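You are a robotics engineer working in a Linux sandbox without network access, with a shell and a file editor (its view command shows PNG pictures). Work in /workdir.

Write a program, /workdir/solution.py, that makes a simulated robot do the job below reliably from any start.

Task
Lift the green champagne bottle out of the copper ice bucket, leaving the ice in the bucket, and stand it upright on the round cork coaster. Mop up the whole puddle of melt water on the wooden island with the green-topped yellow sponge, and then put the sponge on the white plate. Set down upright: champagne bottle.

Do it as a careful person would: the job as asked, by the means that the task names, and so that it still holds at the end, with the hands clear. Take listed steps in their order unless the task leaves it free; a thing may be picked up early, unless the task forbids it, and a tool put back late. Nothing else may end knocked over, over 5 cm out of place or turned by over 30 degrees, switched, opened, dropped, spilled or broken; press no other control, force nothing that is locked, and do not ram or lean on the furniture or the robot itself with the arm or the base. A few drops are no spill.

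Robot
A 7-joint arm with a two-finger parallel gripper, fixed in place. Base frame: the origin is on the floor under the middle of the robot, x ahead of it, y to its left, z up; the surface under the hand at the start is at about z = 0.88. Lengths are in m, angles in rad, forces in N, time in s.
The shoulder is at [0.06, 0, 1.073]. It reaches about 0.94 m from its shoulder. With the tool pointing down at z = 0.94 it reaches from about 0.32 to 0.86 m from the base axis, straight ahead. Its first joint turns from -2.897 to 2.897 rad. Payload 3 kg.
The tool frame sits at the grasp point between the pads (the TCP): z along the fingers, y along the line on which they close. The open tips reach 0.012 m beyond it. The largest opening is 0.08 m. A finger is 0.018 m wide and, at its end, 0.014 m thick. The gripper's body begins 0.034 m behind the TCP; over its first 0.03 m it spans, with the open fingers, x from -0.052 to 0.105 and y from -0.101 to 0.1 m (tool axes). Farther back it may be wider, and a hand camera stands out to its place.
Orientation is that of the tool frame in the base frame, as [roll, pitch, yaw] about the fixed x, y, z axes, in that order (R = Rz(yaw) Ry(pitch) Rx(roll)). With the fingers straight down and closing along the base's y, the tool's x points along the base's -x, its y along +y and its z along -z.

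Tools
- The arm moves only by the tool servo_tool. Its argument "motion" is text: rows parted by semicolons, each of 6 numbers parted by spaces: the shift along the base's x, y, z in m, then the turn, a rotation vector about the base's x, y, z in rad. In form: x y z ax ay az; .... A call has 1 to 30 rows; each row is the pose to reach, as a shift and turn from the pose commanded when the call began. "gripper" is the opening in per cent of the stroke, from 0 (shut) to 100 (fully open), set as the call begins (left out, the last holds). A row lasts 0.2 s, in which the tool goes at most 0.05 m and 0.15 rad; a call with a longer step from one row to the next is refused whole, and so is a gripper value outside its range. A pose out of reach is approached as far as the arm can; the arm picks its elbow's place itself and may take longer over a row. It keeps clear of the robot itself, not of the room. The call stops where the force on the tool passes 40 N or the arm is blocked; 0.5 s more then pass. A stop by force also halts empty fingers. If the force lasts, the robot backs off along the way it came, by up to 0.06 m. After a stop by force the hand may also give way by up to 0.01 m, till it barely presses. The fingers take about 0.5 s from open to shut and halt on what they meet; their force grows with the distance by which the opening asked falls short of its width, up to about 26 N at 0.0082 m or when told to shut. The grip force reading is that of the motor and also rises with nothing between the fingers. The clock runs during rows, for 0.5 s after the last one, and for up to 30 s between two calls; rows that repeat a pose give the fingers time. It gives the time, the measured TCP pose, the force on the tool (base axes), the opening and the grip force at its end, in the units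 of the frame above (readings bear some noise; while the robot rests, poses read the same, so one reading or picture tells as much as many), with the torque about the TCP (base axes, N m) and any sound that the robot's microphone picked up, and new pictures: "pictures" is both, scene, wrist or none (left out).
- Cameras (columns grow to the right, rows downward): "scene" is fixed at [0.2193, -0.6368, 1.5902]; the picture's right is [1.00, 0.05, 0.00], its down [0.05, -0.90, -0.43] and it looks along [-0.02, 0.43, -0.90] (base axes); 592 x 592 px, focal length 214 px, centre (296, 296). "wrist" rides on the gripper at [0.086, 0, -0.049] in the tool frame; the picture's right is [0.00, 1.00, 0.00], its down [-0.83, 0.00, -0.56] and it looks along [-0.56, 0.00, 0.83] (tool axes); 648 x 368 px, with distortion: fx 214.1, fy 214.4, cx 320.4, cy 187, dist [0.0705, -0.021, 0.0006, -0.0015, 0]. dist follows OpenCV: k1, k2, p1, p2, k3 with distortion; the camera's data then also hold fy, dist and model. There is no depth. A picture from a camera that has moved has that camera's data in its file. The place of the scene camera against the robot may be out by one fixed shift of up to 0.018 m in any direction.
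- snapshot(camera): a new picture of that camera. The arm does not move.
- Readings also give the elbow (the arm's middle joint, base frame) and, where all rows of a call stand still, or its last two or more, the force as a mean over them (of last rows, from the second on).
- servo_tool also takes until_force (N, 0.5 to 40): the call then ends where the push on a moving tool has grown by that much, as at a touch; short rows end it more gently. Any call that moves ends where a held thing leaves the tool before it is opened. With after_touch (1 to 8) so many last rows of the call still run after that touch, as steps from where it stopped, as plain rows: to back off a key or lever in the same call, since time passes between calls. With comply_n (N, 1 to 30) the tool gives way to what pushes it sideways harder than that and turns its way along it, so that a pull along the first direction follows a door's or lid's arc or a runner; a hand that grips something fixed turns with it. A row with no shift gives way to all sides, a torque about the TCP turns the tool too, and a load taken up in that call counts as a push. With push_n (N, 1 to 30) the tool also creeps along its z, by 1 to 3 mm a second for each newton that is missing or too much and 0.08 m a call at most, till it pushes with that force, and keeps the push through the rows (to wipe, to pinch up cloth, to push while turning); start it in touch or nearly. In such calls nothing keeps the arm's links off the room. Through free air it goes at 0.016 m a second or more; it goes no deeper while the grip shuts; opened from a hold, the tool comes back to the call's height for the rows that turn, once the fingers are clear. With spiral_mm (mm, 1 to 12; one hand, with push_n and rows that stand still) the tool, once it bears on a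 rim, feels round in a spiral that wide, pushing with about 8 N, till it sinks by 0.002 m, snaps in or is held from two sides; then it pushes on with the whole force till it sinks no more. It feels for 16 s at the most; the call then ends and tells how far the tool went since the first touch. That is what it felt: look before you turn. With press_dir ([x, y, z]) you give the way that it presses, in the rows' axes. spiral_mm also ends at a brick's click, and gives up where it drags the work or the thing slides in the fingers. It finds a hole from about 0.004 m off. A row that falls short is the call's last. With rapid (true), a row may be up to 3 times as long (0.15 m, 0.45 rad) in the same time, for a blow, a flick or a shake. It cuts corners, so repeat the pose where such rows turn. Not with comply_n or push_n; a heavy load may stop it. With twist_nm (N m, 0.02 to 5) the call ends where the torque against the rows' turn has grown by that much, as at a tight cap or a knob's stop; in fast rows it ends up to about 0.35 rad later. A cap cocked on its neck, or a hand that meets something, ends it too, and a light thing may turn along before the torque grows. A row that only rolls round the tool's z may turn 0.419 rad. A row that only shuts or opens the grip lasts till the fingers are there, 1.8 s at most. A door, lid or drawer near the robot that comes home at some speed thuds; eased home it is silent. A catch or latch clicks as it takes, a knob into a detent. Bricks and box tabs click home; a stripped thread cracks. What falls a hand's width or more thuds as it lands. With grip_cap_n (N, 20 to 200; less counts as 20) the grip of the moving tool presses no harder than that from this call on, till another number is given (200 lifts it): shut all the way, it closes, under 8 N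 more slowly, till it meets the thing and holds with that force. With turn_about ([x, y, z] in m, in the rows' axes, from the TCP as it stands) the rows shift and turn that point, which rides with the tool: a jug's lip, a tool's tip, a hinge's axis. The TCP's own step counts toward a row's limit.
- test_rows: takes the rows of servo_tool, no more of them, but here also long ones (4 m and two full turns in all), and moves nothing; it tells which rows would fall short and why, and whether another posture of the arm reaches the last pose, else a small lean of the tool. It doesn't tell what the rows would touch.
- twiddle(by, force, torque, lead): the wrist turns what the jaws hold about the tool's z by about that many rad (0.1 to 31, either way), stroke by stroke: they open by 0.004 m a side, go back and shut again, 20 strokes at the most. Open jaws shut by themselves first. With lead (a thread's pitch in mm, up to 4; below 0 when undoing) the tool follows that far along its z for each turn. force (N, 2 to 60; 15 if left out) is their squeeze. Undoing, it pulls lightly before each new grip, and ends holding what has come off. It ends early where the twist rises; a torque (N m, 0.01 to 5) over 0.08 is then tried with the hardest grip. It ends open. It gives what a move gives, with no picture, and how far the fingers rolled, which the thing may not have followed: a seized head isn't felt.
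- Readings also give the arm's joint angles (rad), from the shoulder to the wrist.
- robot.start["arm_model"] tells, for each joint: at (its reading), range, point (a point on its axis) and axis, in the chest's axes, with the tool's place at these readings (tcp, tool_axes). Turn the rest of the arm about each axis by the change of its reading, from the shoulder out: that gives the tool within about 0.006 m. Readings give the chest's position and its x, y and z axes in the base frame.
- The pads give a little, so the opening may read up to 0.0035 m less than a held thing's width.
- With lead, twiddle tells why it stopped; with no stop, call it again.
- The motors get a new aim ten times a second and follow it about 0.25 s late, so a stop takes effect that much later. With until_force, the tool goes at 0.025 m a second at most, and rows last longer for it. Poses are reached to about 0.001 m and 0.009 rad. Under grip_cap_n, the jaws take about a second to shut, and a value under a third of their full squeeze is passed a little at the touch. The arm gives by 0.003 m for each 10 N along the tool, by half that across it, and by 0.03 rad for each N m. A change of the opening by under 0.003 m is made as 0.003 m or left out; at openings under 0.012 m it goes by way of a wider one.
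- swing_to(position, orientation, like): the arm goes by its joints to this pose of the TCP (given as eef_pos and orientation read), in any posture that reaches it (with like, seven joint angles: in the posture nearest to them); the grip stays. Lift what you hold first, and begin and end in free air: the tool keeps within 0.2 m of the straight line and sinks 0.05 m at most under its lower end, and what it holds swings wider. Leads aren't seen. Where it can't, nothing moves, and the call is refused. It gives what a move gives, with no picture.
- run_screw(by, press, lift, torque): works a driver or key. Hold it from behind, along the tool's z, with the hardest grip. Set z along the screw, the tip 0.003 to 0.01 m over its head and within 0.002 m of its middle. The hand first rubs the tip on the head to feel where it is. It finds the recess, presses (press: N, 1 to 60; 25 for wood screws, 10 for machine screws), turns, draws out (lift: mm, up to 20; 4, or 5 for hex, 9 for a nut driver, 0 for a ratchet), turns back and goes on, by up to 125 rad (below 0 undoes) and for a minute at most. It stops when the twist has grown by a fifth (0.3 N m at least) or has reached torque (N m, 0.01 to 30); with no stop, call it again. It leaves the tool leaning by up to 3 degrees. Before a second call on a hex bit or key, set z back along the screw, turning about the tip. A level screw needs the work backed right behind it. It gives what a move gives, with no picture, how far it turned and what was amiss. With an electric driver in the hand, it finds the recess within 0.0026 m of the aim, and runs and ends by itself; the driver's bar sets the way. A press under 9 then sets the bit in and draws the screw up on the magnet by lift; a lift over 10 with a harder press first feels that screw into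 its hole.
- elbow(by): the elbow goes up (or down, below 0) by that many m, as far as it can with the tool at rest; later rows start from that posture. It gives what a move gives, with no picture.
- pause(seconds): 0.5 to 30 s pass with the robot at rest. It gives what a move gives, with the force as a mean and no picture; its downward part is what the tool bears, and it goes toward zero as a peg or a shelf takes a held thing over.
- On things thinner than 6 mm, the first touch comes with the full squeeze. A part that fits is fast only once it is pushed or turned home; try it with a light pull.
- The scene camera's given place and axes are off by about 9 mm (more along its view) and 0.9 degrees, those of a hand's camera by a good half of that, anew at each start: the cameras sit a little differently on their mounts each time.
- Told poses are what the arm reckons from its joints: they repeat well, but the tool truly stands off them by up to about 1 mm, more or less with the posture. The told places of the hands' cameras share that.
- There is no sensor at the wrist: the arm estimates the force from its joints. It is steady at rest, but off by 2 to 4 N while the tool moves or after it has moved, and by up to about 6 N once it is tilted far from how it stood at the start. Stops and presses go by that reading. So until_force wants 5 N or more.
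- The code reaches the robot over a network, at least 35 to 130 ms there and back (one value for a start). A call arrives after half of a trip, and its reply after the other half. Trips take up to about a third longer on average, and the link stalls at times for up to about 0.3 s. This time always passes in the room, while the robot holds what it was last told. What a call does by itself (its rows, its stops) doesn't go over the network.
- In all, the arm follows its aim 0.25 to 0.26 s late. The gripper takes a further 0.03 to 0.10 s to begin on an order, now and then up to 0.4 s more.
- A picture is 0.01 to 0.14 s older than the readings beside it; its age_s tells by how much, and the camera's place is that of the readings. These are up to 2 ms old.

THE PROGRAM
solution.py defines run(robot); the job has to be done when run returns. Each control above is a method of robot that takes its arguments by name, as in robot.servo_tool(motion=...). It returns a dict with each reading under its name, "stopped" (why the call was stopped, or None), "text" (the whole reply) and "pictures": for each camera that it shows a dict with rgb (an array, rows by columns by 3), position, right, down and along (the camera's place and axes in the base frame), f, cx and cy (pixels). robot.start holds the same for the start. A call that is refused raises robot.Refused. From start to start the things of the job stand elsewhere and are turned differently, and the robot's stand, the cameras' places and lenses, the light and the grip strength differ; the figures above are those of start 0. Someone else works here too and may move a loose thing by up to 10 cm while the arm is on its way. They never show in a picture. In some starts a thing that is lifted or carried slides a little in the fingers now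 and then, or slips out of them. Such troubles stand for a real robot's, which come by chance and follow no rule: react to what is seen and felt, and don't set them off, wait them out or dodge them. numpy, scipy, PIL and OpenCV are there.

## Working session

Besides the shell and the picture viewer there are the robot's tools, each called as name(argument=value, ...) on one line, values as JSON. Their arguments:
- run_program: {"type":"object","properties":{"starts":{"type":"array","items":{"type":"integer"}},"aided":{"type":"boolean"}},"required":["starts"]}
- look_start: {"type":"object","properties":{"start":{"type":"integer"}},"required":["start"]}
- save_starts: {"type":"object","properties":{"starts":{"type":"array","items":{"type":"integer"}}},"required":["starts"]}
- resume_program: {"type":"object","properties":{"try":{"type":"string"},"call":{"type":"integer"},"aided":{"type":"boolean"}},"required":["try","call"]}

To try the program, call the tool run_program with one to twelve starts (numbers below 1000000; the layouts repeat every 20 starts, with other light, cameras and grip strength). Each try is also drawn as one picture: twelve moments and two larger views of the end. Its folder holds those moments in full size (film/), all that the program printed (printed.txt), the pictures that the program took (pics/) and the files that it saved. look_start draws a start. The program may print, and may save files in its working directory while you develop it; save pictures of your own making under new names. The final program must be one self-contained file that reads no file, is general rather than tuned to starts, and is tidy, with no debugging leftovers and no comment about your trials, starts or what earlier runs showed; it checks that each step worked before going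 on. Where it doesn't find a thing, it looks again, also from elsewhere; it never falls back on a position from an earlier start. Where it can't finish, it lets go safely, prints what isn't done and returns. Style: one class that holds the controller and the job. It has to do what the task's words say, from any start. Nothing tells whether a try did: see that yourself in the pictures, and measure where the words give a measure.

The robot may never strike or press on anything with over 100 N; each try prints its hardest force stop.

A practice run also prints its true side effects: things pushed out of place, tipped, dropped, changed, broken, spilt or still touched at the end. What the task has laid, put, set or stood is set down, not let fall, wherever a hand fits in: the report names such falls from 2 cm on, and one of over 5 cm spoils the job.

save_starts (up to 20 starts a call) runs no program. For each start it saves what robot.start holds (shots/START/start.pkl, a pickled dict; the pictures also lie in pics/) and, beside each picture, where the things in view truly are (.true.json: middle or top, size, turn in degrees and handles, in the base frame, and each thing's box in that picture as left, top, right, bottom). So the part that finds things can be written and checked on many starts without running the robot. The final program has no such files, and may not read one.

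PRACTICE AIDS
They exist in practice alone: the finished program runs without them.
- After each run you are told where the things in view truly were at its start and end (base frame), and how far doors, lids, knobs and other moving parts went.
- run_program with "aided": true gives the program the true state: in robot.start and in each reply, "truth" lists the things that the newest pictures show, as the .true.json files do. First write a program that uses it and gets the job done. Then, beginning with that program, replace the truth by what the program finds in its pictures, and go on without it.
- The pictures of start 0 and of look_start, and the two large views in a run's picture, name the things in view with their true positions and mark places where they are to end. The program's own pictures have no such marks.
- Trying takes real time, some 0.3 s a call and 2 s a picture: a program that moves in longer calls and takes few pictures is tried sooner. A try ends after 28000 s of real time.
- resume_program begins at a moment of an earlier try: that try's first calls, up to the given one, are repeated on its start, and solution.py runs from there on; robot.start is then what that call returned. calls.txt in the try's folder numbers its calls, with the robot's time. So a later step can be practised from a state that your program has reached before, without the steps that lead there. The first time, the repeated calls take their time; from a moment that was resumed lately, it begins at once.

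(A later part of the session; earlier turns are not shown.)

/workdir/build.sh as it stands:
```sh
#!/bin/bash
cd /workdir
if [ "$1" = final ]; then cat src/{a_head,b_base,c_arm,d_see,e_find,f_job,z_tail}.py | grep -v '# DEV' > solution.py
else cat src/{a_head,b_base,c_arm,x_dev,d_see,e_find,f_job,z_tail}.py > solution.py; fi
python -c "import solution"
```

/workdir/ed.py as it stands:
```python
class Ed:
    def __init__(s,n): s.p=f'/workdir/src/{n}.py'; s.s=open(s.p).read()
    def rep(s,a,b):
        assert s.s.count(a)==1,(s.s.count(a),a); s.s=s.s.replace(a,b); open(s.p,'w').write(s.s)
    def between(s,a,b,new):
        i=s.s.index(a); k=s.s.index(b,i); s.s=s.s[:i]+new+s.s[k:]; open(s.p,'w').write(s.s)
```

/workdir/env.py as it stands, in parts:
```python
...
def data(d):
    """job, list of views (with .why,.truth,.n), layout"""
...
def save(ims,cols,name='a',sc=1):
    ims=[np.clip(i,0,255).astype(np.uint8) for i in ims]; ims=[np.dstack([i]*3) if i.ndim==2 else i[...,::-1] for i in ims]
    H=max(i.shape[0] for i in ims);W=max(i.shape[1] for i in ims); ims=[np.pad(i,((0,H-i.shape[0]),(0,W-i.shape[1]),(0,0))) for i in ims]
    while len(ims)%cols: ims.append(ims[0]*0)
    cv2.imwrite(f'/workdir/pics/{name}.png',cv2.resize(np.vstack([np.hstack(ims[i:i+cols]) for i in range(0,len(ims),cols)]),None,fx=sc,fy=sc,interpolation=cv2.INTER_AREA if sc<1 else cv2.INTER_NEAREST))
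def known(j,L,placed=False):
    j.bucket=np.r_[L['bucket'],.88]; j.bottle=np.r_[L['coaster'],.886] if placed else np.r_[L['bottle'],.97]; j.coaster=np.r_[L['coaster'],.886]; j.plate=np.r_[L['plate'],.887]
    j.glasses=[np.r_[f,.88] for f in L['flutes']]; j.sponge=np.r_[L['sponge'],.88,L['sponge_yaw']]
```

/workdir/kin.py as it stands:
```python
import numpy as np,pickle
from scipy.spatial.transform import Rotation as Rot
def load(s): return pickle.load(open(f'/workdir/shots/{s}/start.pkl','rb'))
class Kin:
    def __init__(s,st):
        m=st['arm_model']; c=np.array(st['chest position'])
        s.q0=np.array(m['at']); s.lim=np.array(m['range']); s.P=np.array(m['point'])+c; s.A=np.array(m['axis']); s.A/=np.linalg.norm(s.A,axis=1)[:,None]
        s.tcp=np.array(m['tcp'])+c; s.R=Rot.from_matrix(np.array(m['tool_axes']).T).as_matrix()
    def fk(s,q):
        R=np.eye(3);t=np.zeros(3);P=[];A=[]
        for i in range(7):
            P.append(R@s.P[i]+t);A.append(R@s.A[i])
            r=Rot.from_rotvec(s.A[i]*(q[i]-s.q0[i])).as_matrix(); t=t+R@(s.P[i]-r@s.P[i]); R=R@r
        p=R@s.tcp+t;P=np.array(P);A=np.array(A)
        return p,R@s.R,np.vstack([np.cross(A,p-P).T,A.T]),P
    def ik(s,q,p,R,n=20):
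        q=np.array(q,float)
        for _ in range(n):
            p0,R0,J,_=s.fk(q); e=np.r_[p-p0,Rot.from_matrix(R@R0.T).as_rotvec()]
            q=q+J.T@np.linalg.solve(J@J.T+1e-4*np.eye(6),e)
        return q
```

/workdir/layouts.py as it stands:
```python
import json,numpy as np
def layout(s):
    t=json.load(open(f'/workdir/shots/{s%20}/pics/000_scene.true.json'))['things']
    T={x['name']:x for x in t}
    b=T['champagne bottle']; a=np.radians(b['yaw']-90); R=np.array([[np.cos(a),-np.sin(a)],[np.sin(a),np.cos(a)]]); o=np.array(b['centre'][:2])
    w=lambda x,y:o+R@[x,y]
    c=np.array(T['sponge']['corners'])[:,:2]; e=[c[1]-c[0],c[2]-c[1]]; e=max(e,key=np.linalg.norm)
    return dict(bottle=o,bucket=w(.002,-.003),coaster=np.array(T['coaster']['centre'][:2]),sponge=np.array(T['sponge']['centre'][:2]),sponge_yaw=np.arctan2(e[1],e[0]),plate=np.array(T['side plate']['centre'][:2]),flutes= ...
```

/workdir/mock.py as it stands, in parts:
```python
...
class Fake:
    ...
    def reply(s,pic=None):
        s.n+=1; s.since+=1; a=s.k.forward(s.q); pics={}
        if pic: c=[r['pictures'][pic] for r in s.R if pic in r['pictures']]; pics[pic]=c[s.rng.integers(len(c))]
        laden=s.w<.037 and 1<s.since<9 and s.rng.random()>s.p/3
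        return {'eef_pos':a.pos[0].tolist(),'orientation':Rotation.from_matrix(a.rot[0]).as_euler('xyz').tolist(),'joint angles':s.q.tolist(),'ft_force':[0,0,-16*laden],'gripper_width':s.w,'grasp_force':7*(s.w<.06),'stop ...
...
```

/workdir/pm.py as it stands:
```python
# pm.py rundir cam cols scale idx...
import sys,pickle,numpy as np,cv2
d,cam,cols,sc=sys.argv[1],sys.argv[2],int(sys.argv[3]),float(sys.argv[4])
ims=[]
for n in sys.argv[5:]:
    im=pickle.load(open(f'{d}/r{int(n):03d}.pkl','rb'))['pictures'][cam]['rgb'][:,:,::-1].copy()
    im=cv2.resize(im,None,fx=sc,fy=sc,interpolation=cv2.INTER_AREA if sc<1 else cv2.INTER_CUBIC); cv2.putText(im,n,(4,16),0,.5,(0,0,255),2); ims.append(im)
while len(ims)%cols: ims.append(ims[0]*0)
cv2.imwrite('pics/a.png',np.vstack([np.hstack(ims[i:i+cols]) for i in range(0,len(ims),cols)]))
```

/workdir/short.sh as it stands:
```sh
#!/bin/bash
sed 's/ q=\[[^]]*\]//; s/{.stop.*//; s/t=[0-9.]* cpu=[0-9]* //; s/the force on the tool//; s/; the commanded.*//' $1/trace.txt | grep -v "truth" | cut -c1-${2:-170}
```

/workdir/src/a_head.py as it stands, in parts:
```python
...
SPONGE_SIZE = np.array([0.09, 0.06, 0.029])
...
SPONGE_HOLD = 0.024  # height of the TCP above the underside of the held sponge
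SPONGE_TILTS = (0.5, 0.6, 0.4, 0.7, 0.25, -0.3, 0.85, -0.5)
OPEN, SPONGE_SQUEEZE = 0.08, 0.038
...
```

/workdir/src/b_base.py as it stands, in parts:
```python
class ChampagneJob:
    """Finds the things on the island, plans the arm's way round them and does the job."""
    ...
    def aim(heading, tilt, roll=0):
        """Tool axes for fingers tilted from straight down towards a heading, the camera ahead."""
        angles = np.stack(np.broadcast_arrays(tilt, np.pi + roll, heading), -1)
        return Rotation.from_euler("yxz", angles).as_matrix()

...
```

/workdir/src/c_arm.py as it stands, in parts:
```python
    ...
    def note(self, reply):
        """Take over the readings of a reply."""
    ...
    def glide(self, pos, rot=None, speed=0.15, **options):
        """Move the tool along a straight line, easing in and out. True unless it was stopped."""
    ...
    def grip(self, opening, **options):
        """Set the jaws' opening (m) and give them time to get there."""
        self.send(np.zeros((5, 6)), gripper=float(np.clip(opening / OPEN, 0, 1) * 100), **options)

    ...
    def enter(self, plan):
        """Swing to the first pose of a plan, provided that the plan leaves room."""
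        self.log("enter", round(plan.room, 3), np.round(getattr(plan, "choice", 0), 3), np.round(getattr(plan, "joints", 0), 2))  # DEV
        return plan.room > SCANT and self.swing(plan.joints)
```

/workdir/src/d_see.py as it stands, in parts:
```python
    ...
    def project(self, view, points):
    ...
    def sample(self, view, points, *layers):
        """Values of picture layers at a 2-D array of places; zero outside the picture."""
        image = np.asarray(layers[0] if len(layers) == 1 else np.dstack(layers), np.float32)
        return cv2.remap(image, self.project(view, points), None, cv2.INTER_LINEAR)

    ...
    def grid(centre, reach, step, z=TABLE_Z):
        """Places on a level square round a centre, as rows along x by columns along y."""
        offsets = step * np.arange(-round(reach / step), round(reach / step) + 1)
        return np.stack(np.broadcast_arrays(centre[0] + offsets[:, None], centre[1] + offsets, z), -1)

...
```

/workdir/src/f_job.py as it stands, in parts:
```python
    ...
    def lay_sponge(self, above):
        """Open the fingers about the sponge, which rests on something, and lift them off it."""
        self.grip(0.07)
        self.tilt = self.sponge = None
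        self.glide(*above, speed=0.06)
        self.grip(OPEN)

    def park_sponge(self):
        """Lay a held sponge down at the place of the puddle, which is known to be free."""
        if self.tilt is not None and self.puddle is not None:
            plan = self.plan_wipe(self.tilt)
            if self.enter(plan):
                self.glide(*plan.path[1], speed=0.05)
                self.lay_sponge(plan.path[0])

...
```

```bash
cd /workdir && ./short.sh runs/027_start315 200 | tail -60; cat runs/027_start315/printed.txt
```

```text
  [66] grip<take_sponge p=[0.4337 0.4594 0.9046] F=[0.1 1.2 3.0] w=0.0398 g=8.0 room=0.033  
  [67] glide<take_sponge p=[0.4333 0.4592 0.9637] F=[0.4 1.2 -1.1] w=0.0395 g=8.1 room=0.037  
  [68] look<holds_sponge p=[0.4333 0.4593 0.9636] F=[0.4 1.2 -1.0] w=0.0395 g=7.3 room=0.037  
share 1.0 63.0
enter 0.057 [2.647] [ 0.54  0.33 -0.32  1.9   0.43  1.35  0.52]
  [69] swing<enter<mop p=[0.5461 0.4108 1.0125] F=[-0.6 0.4 -0.5] w=0.0395 g=7.7 room=0.066  
  [70] swing<enter<mop p=[0.5435 0.3421 1.0051] F=[0.1 1.8 -0.8] w=0.0395 g=6.5 room=0.067  
  [71] swing<enter<mop p=[0.568 0.1887 0.9622] F=[0.5 1.3 0.4] w=0.0395 g=7.2 room=0.089  
  [72] look<holds_sponge p=[0.5676 0.1892 0.9621] F=[0.7 1.2 0.4] w=0.0395 g=7.5 room=0.089  
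share 1.0 63.0
  [73] glide<<genexpr> p=[0.5678 0.1886 0.9036] F=[-1.1 1.1 5.5] w=0.0398 g=8.4 room=0.073  
  [74] glide<<genexpr> p=[0.5816 0.2144 0.9018] F=[-2.3 -2.8 5.7] w=0.0398 g=8.3 room=0.070  
  [75] glide<<genexpr> p=[0.5589 0.2216 0.9019] F=[3.0 0.1 5.1] w=0.0398 g=7.7 room=0.059  
  [76] glide<<genexpr> p=[0.5342 0.1812 0.9023] F=[0.5 2.9 3.4] w=0.0398 g=7.8 room=0.060  
  [77] glide<<genexpr> p=[0.5525 0.1631 0.9016] F=[-1.9 4.6 4.2] w=0.0398 g=7.9 room=0.061  
  [78] glide<<genexpr> p=[0.5769 0.1556 0.902] F=[-1.8 2.5 4.1] w=0.0398 g=7.7 room=0.056  
  [79] glide<<genexpr> p=[0.6009 0.1973 0.9023] F=[-2.0 -2.9 5.1] w=0.0398 g=8.3 room=0.073  
  [80] glide<<genexpr> p=[0.5831 0.2147 0.9021] F=[2.5 -2.1 4.4] w=0.0398 g=8.3 room=0.071  
  [81] glide<<genexpr> p=[0.5668 0.192 0.9017] F=[1.5 3.4 4.1] w=0.0398 g=8.3 room=0.072  
  [82] glide<<genexpr> p=[0.5814 0.2124 0.9022] F=[-2.1 -2.5 4.9] w=0.0398 g=8.0 room=0.072  
  [83] glide<<genexpr> p=[0.5989 0.2013 0.9022] F=[-2.8 3.1 5.4] w=0.0398 g=8.1 room=0.073  
  [84] glide<<genexpr> p=[0.5792 0.1565 0.9012] F=[1.1 4.1 4.2] w=0.0398 g=8.3 room=0.056  
  [85] glide<<genexpr> p=[0.5533 0.1611 0.9027] F=[2.9 0.9 2.2] w=0.0398 g=8.0 room=0.059  
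  [86] glide<<genexpr> p=[0.5355 0.1788 0.902] F=[2.6 -1.1 3.6] w=0.0398 g=8.6 room=0.059  
  [87] glide<<genexpr> p=[0.5565 0.2209 0.9017] F=[-1.1 -2.4 3.8] w=0.0398 g=8.4 room=0.060  
  [88] glide<<genexpr> p=[0.5806 0.2178 0.902] F=[-4.0 1.4 4.5] w=0.0398 g=8.1 room=0.070  
  [89] glide<<genexpr> p=[0.5693 0.1898 0.902] F=[0.4 3.7 4.0] w=0.0398 g=7.9 room=0.073  
  [90] glide<mop p=[0.5681 0.1883 0.9606] F=[-0.5 0.5 -0.7] w=0.0395 g=6.9 room=0.088  
  [91] look<holds_sponge p=[0.5681 0.1884 0.9605] F=[-0.5 0.5 -0.7] w=0.0395 g=7.2 room=0.088  
share 1.0 63.0
enter 0.1 [3.161 0.294 0.22 ] [ 0.47  0.49 -0.24  1.48  0.18  1.48  0.18]
  [92] swing<enter<peek p=[0.6627 0.1889 1.0269] F=[-1.5 1.3 -0.1] w=0.0395 g=6.8 room=0.101  
  [93] look<peek p=[0.6625 0.1889 1.0271] F=[-1.2 0.9 0.0] w=0.0395 g=7.6 room=0.101  
enter 0.061 [-1.751  0.525  0.267] [ 0.64  0.52  0.03  1.39 -0.35  1.64 -0.67]
  [94] swing<enter<peek p=[0.5933 0.3274 1.0457] F=[-0.9 0.4 0.0] w=0.0395 g=7.2 room=0.061  
  [95] look<peek p=[0.5933 0.3271 1.0453] F=[-0.8 0.1 0.0] w=0.0395 g=7.3 room=0.061  
   drops 0 0.019
  [96] look<holds_sponge p=[0.5933 0.3271 1.0453] F=[-0.8 0.1 0.0] w=0.0395 g=7.4 room=0.061  
share 1.0 63.0
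enter 0.033 [ 1.743e+00  5.500e-02 -1.150e-01 -2.200e-02 -1.000e-03] [0.27 0.74 0.41 1.44 0.31 0.73 1.7 ]
  [97] swing<enter<put_sponge_away p=[0.6121 0.3486 1.0075] F=[0.1 0.1 0.8] w=0.0395 g=6.8 room=0.064  
  [98] swing<enter<put_sponge_away p=[0.6543 0.43 1.0093] F=[-1.5 0.0 0.3] w=0.0395 g=7.5 room=0.074  
  [99] swing<enter<put_sponge_away p=[0.6844 0.4688 0.968] F=[-0.7 0.1 2.5] w=0.0395 g=7.8 room=0.049  
  [100] look<put_sponge_away p=[0.6844 0.4688 0.968] F=[-0.6 -0.2 2.3] w=0.0395 g=7.2 room=0.049  
share 1.0 63.0
   scores white_edge [0.8, 0.22, 0.14]
plate seen [0.70268985 0.48148584 0.887     ]
  [101] glide<put_sponge_away p=[0.6839 0.4692 0.9183] F=[0.1 0.2 2.2] w=0.0395 g=6.9 room=0.035  
  [102] look<put_sponge_away p=[0.6839 0.4692 0.9184] F=[0.0 0.2 2.2] w=0.0395 g=7.4 room=0.035  
   scores white_edge [0.81, 0.22, 0.22]
plate seen [0.70317578 0.48156782 0.887     ]
  [103] grip<lay_sponge p=[0.6839 0.4692 0.9184] F=[0.1 0.2 2.3] w=0.0697 g=0.5 room=0.035  
  [104] glide<lay_sponge p=[0.6835 0.4689 0.9678] F=[-0.1 0.0 -0.7] w=0.0697 g=0.3 room=0.050  
  [105] grip<lay_sponge p=[0.6835 0.4689 0.9679] F=[-0.1 0.0 -0.4] w=0.0796 g=0.1 room=0.050  
enter 0.064 [1.659 0.407 0.227] [ 0.45  0.61 -0.02  1.36  0.45  1.07  1.72]
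  [106] swing<enter<peek p=[0.7134 0.3695 1.0287] F=[-0.4 0.8 1.0] w=0.0796 g=0.1 room=0.063  
  [107] look<peek p=[0.7134 0.3695 1.0288] F=[-0.4 0.8 1.0] w=0.0796 g=0.1 room=0.063  
   scores white_edge [0.82, 0.22, 0.09]
plate seen [0.70320694 0.4827864  0.887     ]
   sponge 0.8870000000000178 [0.0937 0.0646] [0.68  0.481]
All done.
```

```bash
cd /workdir && python pm.py runs/027_start315 wrist 2 1 96 100 102 107; ls runs/027_start315/film; tail -20 runs/027_start315/calls.txt | cut -c1-200; cat runs/027_start315/printed.txt
```

```text
00_0s.png
01_12s.png
02_58s.png
03_69s.png
04_84s.png
05_99s.png
06_112s.png
07_155s.png
08_176s.png
09_196s.png
10_234s.png
11_247s.png
88 216.2 s servo_tool
89 217.9 s servo_tool
90 219.7 s servo_tool
91 220.5 s servo_tool
92 222.2 s swing_to
93 223.0 s servo_tool
94 225.3 s swing_to
95 226.1 s servo_tool
96 226.9 s servo_tool
97 231.0 s swing_to
98 234.0 s swing_to
99 235.1 s swing_to
100 235.9 s servo_tool
101 238.4 s servo_tool
102 239.1 s servo_tool
103 241.0 s servo_tool
104 243.0 s servo_tool
105 244.6 s servo_tool
106 246.4 s swing_to
107 247.1 s servo_tool
All done.
```

View /workdir/pics/a.png

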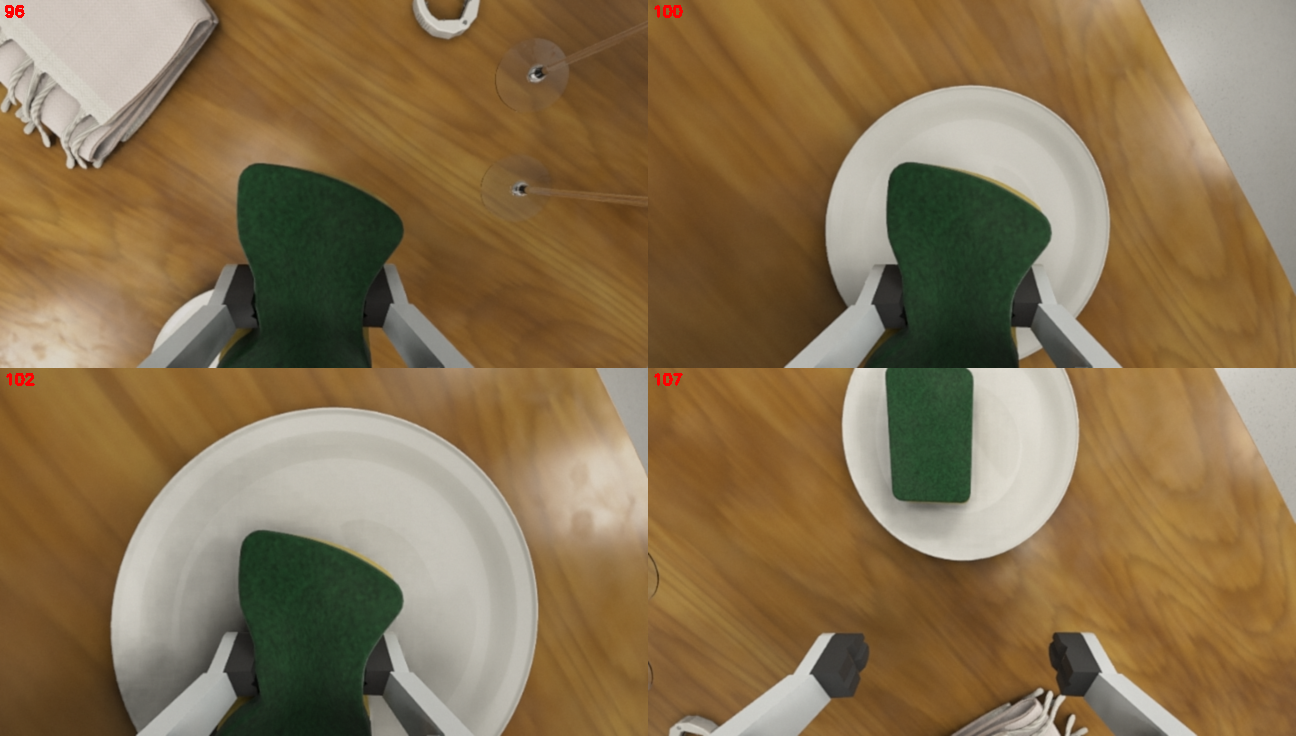

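```bash
cd /workdir && for d in runs/027_* runs/023_*; do echo $d; ./short.sh $d 200 | grep lay_sponge | sed 's/.*F=/F=/' | tr '\n' ' '; echo; done; ./short.sh runs/027_start315 200 | sed -n '/rooms/,/\[68\]/p'
```

```text
runs/027_start300
F=[1.5 0.5 1.8] w=0.0697 g=0.0 room=0.009   F=[1.6 0.1 0.8] w=0.0697 g=0.0 room=0.007   F=[1.5 0.1 0.8] w=0.0797 g=0.0 room=0.007   
runs/027_start303
F=[-3.0 -2.2 -3.7] w=0.0695 g=0.1 room=0.023   F=[-3.3 -1.4 -2.8] w=0.0695 g=0.1 room=0.024   F=[-3.3 -1.5 -2.7] w=0.0796 g=0.1 room=0.024   
runs/027_start304
F=[-2.7 -1.0 1.8] w=0.0703 g=0.3 room=0.035   F=[-0.1 -0.1 1.0] w=0.0703 g=0.0 room=0.050   F=[0.0 -0.3 0.9] w=0.08 g=0.0 room=0.050   
runs/027_start305
F=[-0.6 1.8 -1.6] w=0.0697 g=0.1 room=0.028   F=[-0.5 0.6 -2.6] w=0.0697 g=0.1 room=0.039   F=[-0.5 0.7 -2.6] w=0.0796 g=0.0 room=0.039   
runs/027_start308
F=[1.8 -1.0 0.4] w=0.0696 g=0.1 room=0.053  {'hardest press of base, trunk or arm so far': '31 N', 'stops so far': 2} F=[0.7 -1.3 -0.4] w=0.0696 g=0.0 room=0.054  {'hardest press of base, trunk or arm so far': '31 N', 'stops so far': 2} F=[0.7 -1.3 -0.4] w=0.0796 g=0.1 room=0.054  {'hardest press of base, trunk or arm so far': '31 N', 'stops so far': 2} F=[1.9 2.2 2.3] w=0.0698 g=0.0 room=0.029  {'hardest press of base, trunk or arm so far': '31 N', 'stops so far': 2} F=[0.2 2.3 1.6] w=0.0698 g=0.0 room=0.031  {'hardest press of base, trunk or arm so far': '31 N', 'stops so far': 2} F=[-0.1 1.3 2.1] w=0.0796 g=0.1 room=0.031  {'hardest press of base, trunk or arm so far': '31 N', 'stops so far': 2} 
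runs/027_start309
F=[2.7 1.7 1.4] w=0.0697 g=0.0 room=0.020   F=[3.4 0.4 2.2] w=0.0697 g=0.1 room=0.022   F=[3.3 0.4 2.3] w=0.0797 g=0.1 room=0.022   
runs/027_start313
F=[2.4 -2.7 0.4] w=0.0706 g=0.0 room=0.016   F=[3.3 -2.4 -1.0] w=0.0706 g=0.3 room=0.022   F=[3.3 -2.4 -0.9] w=0.0799 g=0.1 room=0.022   
runs/027_start315
F=[0.1 0.2 2.3] w=0.0697 g=0.5 room=0.035   F=[-0.1 0.0 -0.7] w=0.0697 g=0.3 room=0.050   F=[-0.1 0.0 -0.4] w=0.0796 g=0.1 room=0.050   
runs/027_start316
F=[0.2 0.1 1.0] w=0.0698 g=0.1 room=0.021   F=[0.4 -1.1 1.3] w=0.0698 g=0.1 room=0.024   F=[0.4 -1.3 1.4] w=0.0796 g=0.0 room=0.024   
runs/027_start317
F=[3.3 0.4 0.7] w=0.0696 g=0.1 room=0.024   F=[1.1 -0.2 -3.4] w=0.0696 g=0.1 room=0.029   F=[1.1 -0.2 -3.5] w=0.0795 g=0.0 room=0.028   
runs/027_start318
F=[-1.9 -1.1 -1.8] w=0.0704 g=0.0 room=0.019   F=[-2.7 -1.2 0.4] w=0.0704 g=0.0 room=0.031   F=[-2.3 -1.0 0.2] w=0.08 g=0.1 room=0.030   
runs/023_start201
F=[-1.8 0.1 1.7] w=0.0699 g=0.0 room=0.025   F=[-0.4 -1.6 1.3] w=0.0699 g=0.0 room=0.039   F=[-0.4 -1.5 1.2] w=0.0801 g=0.1 room=0.039   
runs/023_start202
F=[0.7 0.8 2.6] w=0.0697 g=0.0 room=0.015   F=[-1.5 -0.4 -0.2] w=0.0697 g=0.0 room=0.018   F=[-1.4 -0.4 -0.1] w=0.0799 g=0.1 room=0.018   
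runs/023_start206
F=[-4.4 1.1 2.9] w=0.0705 g=0.0 room=0.045   F=[-3.3 0.5 2.4] w=0.0705 g=0.0 room=0.052   F=[-3.3 0.5 2.3] w=0.08 g=0.0 room=0.052   
runs/023_start207
F=[0.5 -1.8 -1.0] w=0.0696 g=0.0 room=0.016   F=[0.2 -1.2 -1.7] w=0.0696 g=0.1 room=0.016   F=[0.1 -1.3 -1.6] w=0.0795 g=0.0 room=0.016   
runs/023_start211
F=[-3.1 1.3 -0.7] w=0.0703 g=0.1 room=0.008   F=[-1.8 0.9 0.2] w=0.0703 g=0.0 room=0.008   F=[-1.8 0.6 0.1] w=0.0802 g=0.1 room=0.008   
runs/023_start212
F=[-1.2 -1.8 0.1] w=0.0697 g=0.0 room=0.032   F=[-1.5 0.2 -1.7] w=0.0697 g=0.1 room=0.038   F=[-1.4 0.3 -1.7] w=0.0798 g=0.0 room=0.038   
runs/023_start214
F=[1.5 2.6 -1.0] w=0.0696 g=0.1 room=0.025   F=[0.6 0.9 -1.4] w=0.0696 g=0.1 room=0.028   F=[0.5 0.9 -1.5] w=0.0795 g=0.1 room=0.028   
runs/023_start219
F=[-0.3 -0.2 1.5] w=0.0702 g=0.1 room=0.011   F=[0.5 -0.1 -1.3] w=0.0702 g=0.0 room=0.005   F=[0.5 -0.1 -1.3] w=0.08 g=0.0 room=0.005   
rooms 0.5 [0.03  0.056 0.031]
enter 0.03 [0.811 0.32  0.043] [ 1.67  0.91 -1.22  1.59  0.97  1.78  0.26]
  [59] swing<enter<take_sponge p=[0.5716 0.358 1.0623] F=[-0.4 0.7 0.1] w=0.0801 g=0.1 room=0.087  
  [60] swing<enter<take_sponge p=[0.5629 0.3861 1.0421] F=[-1.3 0.4 -0.7] w=0.0801 g=0.1 room=0.067  
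  [61] swing<enter<take_sponge p=[0.5244 0.4563 1.0657] F=[-0.3 1.0 -1.2] w=0.0801 g=0.0 room=0.074  
  [62] swing<enter<take_sponge p=[0.4328 0.4596 0.964] F=[0.7 0.6 0.4] w=0.0801 g=0.2 room=0.037  
  [63] look<take_sponge p=[0.433 0.4595 0.9641] F=[0.4 0.8 0.3] w=0.0801 g=0.0 room=0.037  
share 1.0 81.0
  [64] glide<take_sponge p=[0.4336 0.4596 0.904] F=[0.3 1.5 1.3] w=0.0801 g=0.1 room=0.033  
  [65] look<take_sponge p=[0.4335 0.4597 0.9041] F=[0.3 1.5 1.3] w=0.0801 g=0.1 room=0.033  
share 1.0 63.0
  [66] grip<take_sponge p=[0.4337 0.4594 0.9046] F=[0.1 1.2 3.0] w=0.0398 g=8.0 room=0.033  
  [67] glide<take_sponge p=[0.4333 0.4592 0.9637] F=[0.4 1.2 -1.1] w=0.0395 g=8.1 room=0.037  
  [68] look<holds_sponge p=[0.4333 0.4593 0.9636] F=[0.4 1.2 -1.0] w=0.0395 g=7.3 room=0.037  
```

```bash
cd /workdir && ls runs/027_start315/*.pkl | tr '\n' ' '; python pm.py runs/027_start315 wrist 2 1 63 65 68 72
```

```text
runs/027_start315/r000.pkl runs/027_start315/r004.pkl runs/027_start315/r006.pkl runs/027_start315/r009.pkl runs/027_start315/r011.pkl runs/027_start315/r014.pkl runs/027_start315/r016.pkl runs/027_start315/r020.pkl runs/027_start315/r021.pkl runs/027_start315/r029.pkl runs/027_start315/r043.pkl runs/027_start315/r046.pkl runs/027_start315/r048.pkl runs/027_start315/r050.pkl runs/027_start315/r052.pkl runs/027_start315/r054.pkl runs/027_start315/r056.pkl runs/027_start315/r058.pkl runs/027_start315/r063.pkl runs/027_start315/r065.pkl runs/027_start315/r068.pkl runs/027_start315/r072.pkl runs/027_start315/r091.pkl runs/027_start315/r093.pkl runs/027_start315/r095.pkl runs/027_start315/r096.pkl runs/027_start315/r100.pkl runs/027_start315/r102.pkl runs/027_start315/r107.pkl 
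```

View /workdir/pics/a.png

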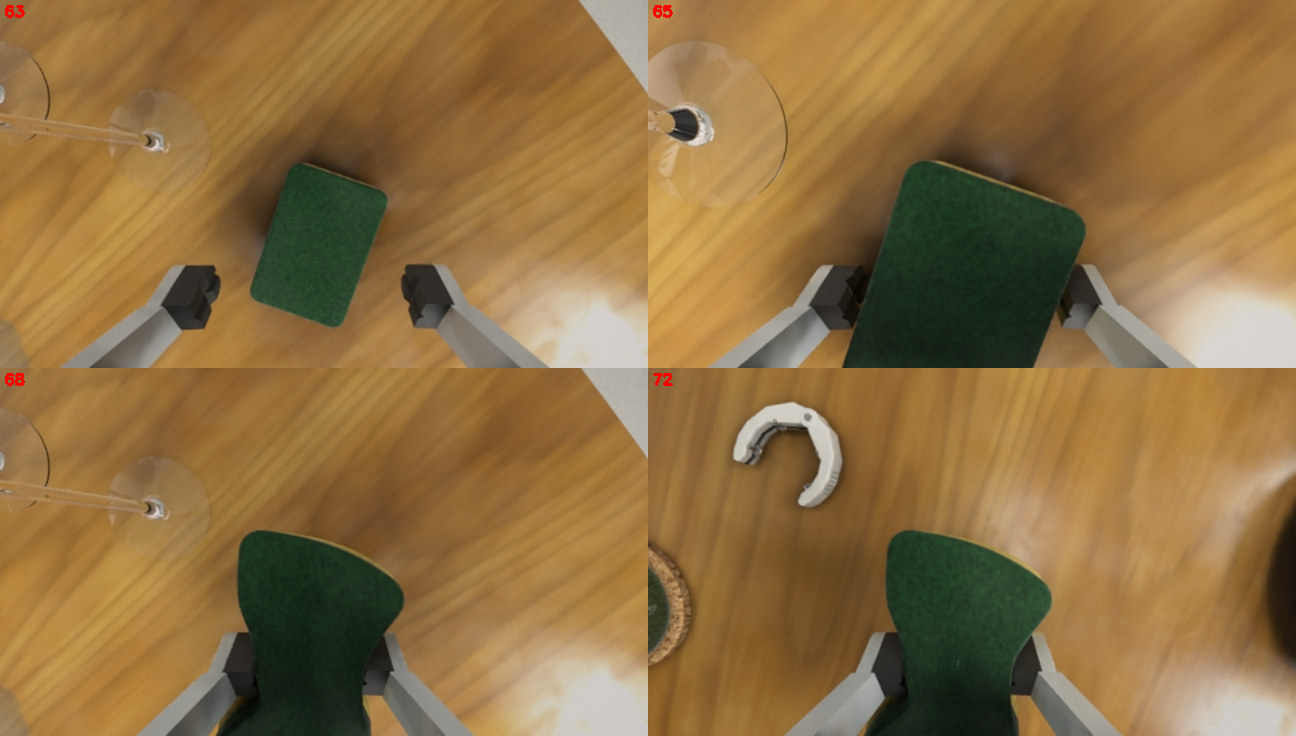

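```bash
cd /workdir && nproc && cat t9.py | head -30; cat > t10.py <<'E'
from env import *
from multiprocessing import Pool
def one(s):
    r0=pickle.load(open(f'shots/{s}/start.pkl','rb')); j=ChampagneJob(SimpleNamespace(start=r0)); L=layout(s); known(j,L,True)
    c=np.array(L['puddle']); g=j.grid(c,0.06,0.003).reshape(-1,3)[:,:2]; j.puddle=g[np.linalg.norm(g-c,axis=1)<0.042]
    out=f'{s:2d} '
    for t in SPONGE_TILTS:
        r=[p(t).room for p in (j.plan_grasp,j.plan_wipe,j.plan_plate)]
        out+=f'| {t}: '+' '.join(f'{1000*x:.0f}' for x in r)
        if min(r)>0.024: break
    return out
with Pool(4) as p:
    for o in p.imap(one,range(20)): print(o,flush=True)
E
python -c "
from layouts import layout
print(layout(13))"; ls shots | head -50 | tr '\n' ' '
```

```text
2
from env import *
ims=[]
for d in ['023_start219','023_start206','026_start301','027_start308']:
    j,V,L=data('runs/'+d); W=surveys(V)[0][:6]
    P=j.grid(j.shoulder,1.4,.01)
    for U in (V[:2],W):
        n=sum(j.sample(v,P,v.clear) for v in U); rgb=sum(j.sample(v,P,v.rgb*v.clear[...,None]) for v in U)/np.maximum(n,1)[...,None]
        c=j.find_island(U); rgb=rgb.astype(np.uint8).copy(); cv2.polylines(rgb,[np.int32((c-j.shoulder[:2])[:,::-1]*100+140)],True,(255,0,0))
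        ims.append(rgb)
    ims.append(sum(j.sample(v,P,v.wood)>.5 for v in W)*50)
save(ims,6,sc=.85)
{'bottle': array([0.59, 0.42]), 'bucket': array([0.593, 0.422]), 'coaster': array([0.313, 0.442]), 'sponge': array([0.339, 0.771]), 'sponge_yaw': np.float64(1.6826865929665729), 'plate': array([0.145, 0.908]), 'flutes': [array([0.085, 0.451]), array([0.023, 0.552])], 'puddle': array([0.275, 0.58 ]), 'cutter': array([0.202, 0.46 ]), 'w': <function layout.<locals>.<lambda> at 0x7f62a7694040>, 'R': array([[-1.8369702e-16, -1.0000000e+00],
       [ 1.0000000e+00, -1.8369702e-16]])}
0 1 10 11 12 13 14 15 16 17 18 19 2 3 4 5 6 7 8 9 
```

```bash
cd /workdir && sed -i 's/Pool(4)/Pool(2)/' t10.py && OMP_NUM_THREADS=1 OPENBLAS_NUM_THREADS=1 timeout 570 python t10.py
```

```text
 0 | 0.5: 12 65 11| 0.6: 30 71 1| 0.4: 1 62 10| 0.7: 41 69 9| 0.25: 4 38 5| -0.3: -9 50 3| 0.85: 51 48 11| -0.5: 12 65 9
 1 | 0.5: 31 83 36
 2 | 0.5: 14 40 10| 0.6: -11 39 11| 0.4: 28 39 10| 0.7: 31 29 10| 0.25: 37 24 12| -0.3: 35 33 11| 0.85: 33 15 12| -0.5: 14 40 11
 3 | 0.5: 28 47 22| 0.6: 41 50 22| 0.4: 15 41 21| 0.7: 48 51 21| 0.25: -4 23 21| -0.3: 1 29 21| 0.85: 54 39 21| -0.5: 27 48 23
 4 | 0.5: 8 46 32| 0.6: -16 48 33| 0.4: 35 42 36
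 5 | 0.5: 36 42 23| 0.6: 37 43 27
 6 | 0.5: 19 19 41| 0.6: 24 23 40| 0.4: 12 16 42| 0.7: 22 24 42| 0.25: -0 8 38| -0.3: 2 11 41| 0.85: 21 26 41| -0.5: 20 32 40
 7 | 0.5: 39 56 18| 0.6: 41 61 20| 0.4: 39 49 17| 0.7: 43 62 17| 0.25: 33 32 16| -0.3: 34 40 17| 0.85: 47 55 16| -0.5: 36 56 17
 8 | 0.5: 25 35 27
 9 | 0.5: 47 13 22| 0.6: 49 15 15| 0.4: 47 11 9| 0.7: 52 13 15| 0.25: 38 3 5| -0.3: 44 12 8| 0.85: 26 11 27| -0.5: 47 26 12
10 | 0.5: 59 48 20| 0.6: 59 51 19| 0.4: 62 47 19| 0.7: 54 37 18| 0.25: 60 29 17| -0.3: 61 38 18| 0.85: 46 20 18| -0.5: 60 48 18
11 | 0.5: 13 10 -1| 0.6: 16 13 8| 0.4: 18 7 5| 0.7: 20 14 2| 0.25: 20 -3 6| -0.3: 20 10 9| 0.85: 41 22 0| -0.5: 22 36 8
12 | 0.5: 17 30 26| 0.6: 13 31 28| 0.4: 8 26 23| 0.7: 15 22 27| 0.25: -6 12 22| -0.3: -3 17 22| 0.85: -12 7 24| -0.5: 17 30 27
13 | 0.5: 20 10 16| 0.6: 21 11 17| 0.4: 22 8 15| 0.7: 21 9 16| 0.25: 21 -2 10| -0.3: 21 6 10| 0.85: 23 5 17| -0.5: 22 16 15
14 | 0.5: 58 19 18| 0.6: 61 19 23| 0.4: 56 17 5| 0.7: 64 24 19| 0.25: 45 16 -1| -0.3: 50 18 13| 0.85: 54 6 18| -0.5: 56 19 20
15 | 0.5: 30 59 32
16 | 0.5: 66 59 22| 0.6: 68 63 21| 0.4: 64 52 20| 0.7: 57 59 20| 0.25: 56 31 17| -0.3: 53 40 18| 0.85: 33 38 22| -0.5: 66 59 19
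17 | 0.5: 46 45 19| 0.6: 53 44 19| 0.4: 44 43 18| 0.7: 57 41 22| 0.25: 37 24 17| -0.3: 53 32 19| 0.85: 56 29 30
18 | 0.5: 30 36 19| 0.6: 28 40 19| 0.4: 30 29 18| 0.7: 29 35 22| 0.25: 30 12 19| -0.3: 29 18 17| 0.85: 30 24 21| -0.5: 30 37 19
19 | 0.5: 52 59 3| 0.6: 53 64 7| 0.4: 51 52 10| 0.7: 52 67 5| 0.25: 50 37 -1| -0.3: 50 44 -10| 0.85: 55 48 5| -0.5: 49 59 12
```

```bash
cd /workdir && cat > t11.py <<'E'
from env import *
j,V,L=data('runs/027_start313'); ims=[]
for v in V:
    if 'take_sponge' in v.why and v.reply['eef_pos'][2]<0.92 and v.n<125:
        j.note(v.reply); im=v.rgb.copy(); o=[]
        for dz in (0,-.001,-.002,-.003,-.004,-.005,-.006):
            patch=j.grid((0,0),1,.25,SPONGE_SIZE[2]-SPONGE_HOLD+dz)*[.03,.018,1]
            pl=j.pos+patch@j.aim(0,-.5)@j.rot.T
            o.append(j.sample(v,pl,v.green).mean())
            if dz==0:
                for p in j.project(v,pl).reshape(-1,2): cv2.circle(im,tuple(np.int32(p)),1,(255,0,0))
        print(v.n,np.round(o,2)); ims+= [im, v.green*255]
save(ims[:4],2)
E
python t11.py
```

```text
61 [0.77 0.53 0.29 0.05 0.   0.   0.  ]
81 [0.68 0.44 0.22 0.01 0.   0.   0.  ]
102 [0.43 0.22 0.   0.   0.   0.   0.  ]
123 [0.79 0.53 0.3  0.04 0.   0.   0.  ]
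```

View /workdir/pics/a.png

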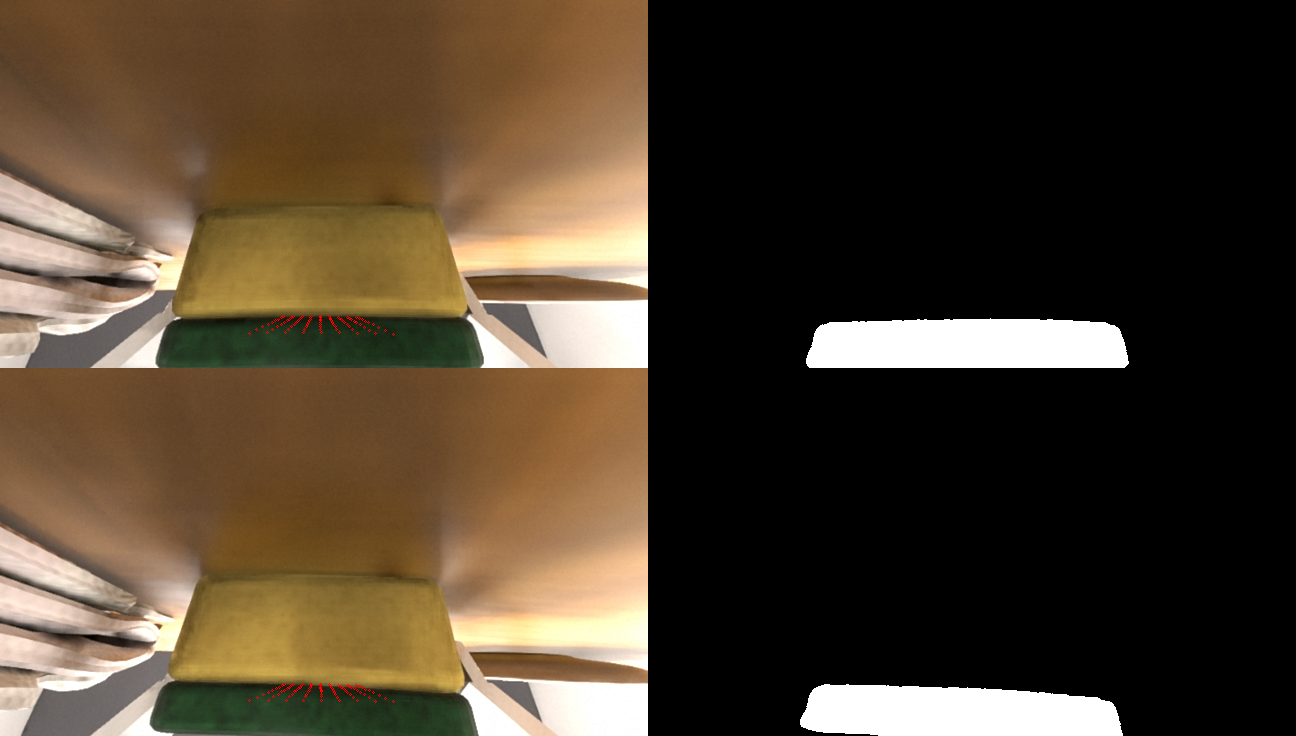

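```bash
cd /workdir && cp -r src src_bak032 && python - <<'E'
from ed import Ed
Ed('a_head').rep("(0.5, 0.6, 0.4, 0.7, 0.25, -0.3, 0.85, -0.5)","(0.5, 0.6, 0.4, 0.7, 0.85, 0.25)")
e=Ed('f_job')
e.rep('''        self.grip(0.07)
        self.tilt = self.sponge = None
        self.glide(*above, speed=0.06)
        self.grip(OPEN)
''','''        self.grip(OPEN)
        self.tilt = self.sponge = None
        self.glide(*above, speed=0.06)
''')
e.between('    def park_sponge','    def is_dry','''    def park_sponge(self):
        """Lay a held sponge down at a free place: that of the puddle, or else where it was taken."""
        for planner in [self.plan_wipe] * (self.puddle is not None) + [self.plan_grasp]:
            if self.tilt is None:
                return
            plan = planner(self.tilt)
            if self.enter(plan):
                self.glide(*plan.path[1], speed=0.05)
                self.lay_sponge(plan.path[0])

''')
e.rep("0.1 * skew ** 2 + 0.4 * roll ** 2","0.15 * skew ** 2 + 0.4 * roll ** 2")
E
./build.sh
```

```text
(no output)
```

run_program(starts=[413,419,400])

```text
start 413: the program ran to its end; ended at 261 s after 109 calls; force stops 0; side effects: none; picture: runs/033_start413/film.png
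truly, at the start (base frame, m): champagne bottle middle [0.59, 0.42, 1.12], turned -180.0 degrees; coaster middle [0.313, 0.442, 0.883], turned 86.0 degrees; sponge middle [0.339, 0.771, 0.896]; side plate middle [0.145, 0.908, 0.89], turned 112.0 degrees; foil hood middle [0.589, 0.426, 1.273], turned -180.0 degrees; right bucket ring handle middle [0.472, 0.43, 1.033], turned to 0.1 degrees (shut 0.0, open 150.0); ice cube middle [0.528, 0.41, 0.948], turned -79.0 degrees; champagne flute middle [0.085, 0.451, 1.023], turned -180.0 degrees; ice cube middle [0.551, 0.379, 0.948], turned -79.0 degrees; copper ice bucket middle [0.593, 0.422, 0.993], turned 176.0 degrees; ice cube middle [0.601, 0.44, 0.948], turned -84.0 degrees
truly, at the end (base frame, m): champagne bottle middle [0.315, 0.443, 1.036], turned -178.0 degrees; coaster middle [0.313, 0.442, 0.883], turned 86.0 degrees; sponge middle [0.163, 0.897, 0.903]; side plate middle [0.145, 0.908, 0.89], turned 112.0 degrees; champagne flute middle [0.023, 0.552, 1.023], turned -180.0 degrees; champagne flute middle [0.085, 0.451, 1.023], turned -180.0 degrees; foil cutter middle [0.202, 0.46, 0.886], turned -20.0 degrees; foil cutter jaw middle [0.188, 0.434, 0.886], turned to -0.0 degrees (shut 0.0, open 22.0); foil hood middle [0.314, 0.447, 1.189], turned -178.0 degrees
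truly, parts that move: right bucket ring handle turns from 0 (shut) to 150 (open) degrees: 0.1 at the start, 0.1 to 0.1 on the way, 0.1 at the end; left bucket ring handle turns from 0 (shut) to 150 (open) degrees: -0.1 at the start, -0.1 to -0.1 on the way, -0.1 at the end; foil cutter jaw turns from 0 (shut) to 22 (open) degrees: -0 at the start, -0 to -0 on the way, -0 at the end
All done.

start 419: the program ran to its end; ended at 329 s after 131 calls; force stops 0; side effects: none; picture: runs/033_start419/film.png
truly, at the start (base frame, m): champagne bottle middle [0.371, -0.39, 1.12], turned 90.0 degrees; coaster middle [0.307, -0.137, 0.883], turned 23.0 degrees; sponge middle [0.702, 0.253, 0.896]; side plate middle [0.939, -0.099, 0.89], turned -65.0 degrees; foil hood middle [0.376, -0.389, 1.273], turned 90.0 degrees; right bucket ring handle middle [0.381, -0.272, 1.033], turned to 0.1 degrees (shut 0.0, open 150.0); copper ice bucket middle [0.372, -0.393, 0.993], turned 86.0 degrees; ice cube middle [0.329, -0.351, 0.948], turned -168.0 degrees; ice cube middle [0.351, -0.383, 0.948], turned -170.0 degrees; ice cube middle [0.361, -0.328, 0.948], turned -168.0 degrees; ice cube middle [0.321, -0.427, 0.948], turned -170.0 degrees; ice cube middle [0.355, -0.418, 0.948], turned -170.0 degrees; ice cube middle [0.31, -0.391, 0.936], turned 99.0 degrees; ice cube middle [0.404, -0.337, 0.944], turned 155.0 degrees; ice cube middle [0.374, -0.457, 0.948], turned 125.0 degrees; ice cube middle [0.311, -0.383, 0.901], turned 168.0 degrees
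truly, at the end (base frame, m): champagne bottle middle [0.303, -0.138, 1.036], turned 80.0 degrees; coaster middle [0.307, -0.137, 0.883], turned 23.0 degrees; sponge middle [0.934, -0.087, 0.902]; side plate middle [0.939, -0.099, 0.89], turned -65.0 degrees; fringed hand towel middle [0.612, -0.343, 0.893], its own corners [[0.713, -0.505, 0.882], [0.708, -0.506, 0.886], [0.699, -0.498, 0.894], [0.7, -0.498, 0.898]], 15% lying open; champagne flute middle [0.502, 0.177, 1.023], turned 90.0 degrees
truly, parts that move: right bucket ring handle turns from 0 (shut) to 150 (open) degrees: 0.1 at the start, 0.1 to 0.1 on the way, 0.1 at the end; foil cutter jaw turns from 0 (shut) to 22 (open) degrees: -0 at the start, -0 to -0 on the way, -0 at the end; right island drawer slides from 0 (shut) to 330 (open) mm: 0 at the start, 0 to 0 on the way, 0 at the end
All done.

start 400: the program ran to its end; ended at 241 s after 107 calls; force stops 0; side effects: none; picture: runs/033_start400/film.png
truly, at the start (base frame, m): champagne bottle middle [-0.014, -0.538, 1.12], turned 45.0 degrees; coaster middle [0.095, -0.327, 0.883], turned -130.0 degrees; sponge middle [0.533, -0.352, 0.896]; side plate middle [0.595, -0.728, 0.89], turned -110.0 degrees; foil hood middle [-0.01, -0.541, 1.273], turned 45.0 degrees; left bucket ring handle middle [-0.107, -0.621, 1.033], turned to -0.1 degrees (shut 0.0, open 150.0); right bucket ring handle middle [0.077, -0.461, 1.033], turned to 0.1 degrees (shut 0.0, open 150.0); copper ice bucket middle [-0.015, -0.541, 0.993], turned 41.0 degrees; ice cube middle [-0.076, -0.529, 0.948], turned 145.0 degrees; ice cube middle [-0.016, -0.481, 0.948], turned 146.0 degrees; ice cube middle [-0.023, -0.519, 0.948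], turned 145.0 degrees; ice cube middle [-0.057, -0.496, 0.936], turned 54.0 degrees; ice cube middle [-0.044, -0.546, 0.948], turned 145.0 degrees; ice cube middle [0.023, -0.487, 0.948], turned 146.0 degrees; ice cube middle [-0.059, -0.587, 0.948], turned 80.0 degrees; ice cube middle [0.047, -0.524, 0.944], turned 110.0 degrees
truly, at the end (base frame, m): champagne bottle middle [0.097, -0.327, 1.036], turned 33.0 degrees; coaster middle [0.095, -0.327, 0.883], turned -130.0 degrees; sponge middle [0.589, -0.734, 0.902]; side plate middle [0.595, -0.728, 0.89], turned -110.0 degrees; fringed hand towel middle [0.19, -0.675, 0.893], its own corners [[0.146, -0.862, 0.882], [0.143, -0.858, 0.886], [0.142, -0.846, 0.894], [0.143, -0.847, 0.898]], 15% lying open; champagne flute middle [0.48, -0.23, 1.023], turned 45.0 degrees; foil cutter middle [0.288, -0.292, 0.886], turned -155.0 degrees
truly, parts that move: left bucket ring handle turns from 0 (shut) to 150 (open) degrees: -0.1 at the start, -0.1 to -0.1 on the way, -0.1 at the end; right bucket ring handle turns from 0 (shut) to 150 (open) degrees: 0.1 at the start, 0.1 to 0.1 on the way, 0.1 at the end; foil cutter jaw turns from 0 (shut) to 22 (open) degrees: -0 at the start, -0 to -0 on the way, -0 at the end
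All done.
```

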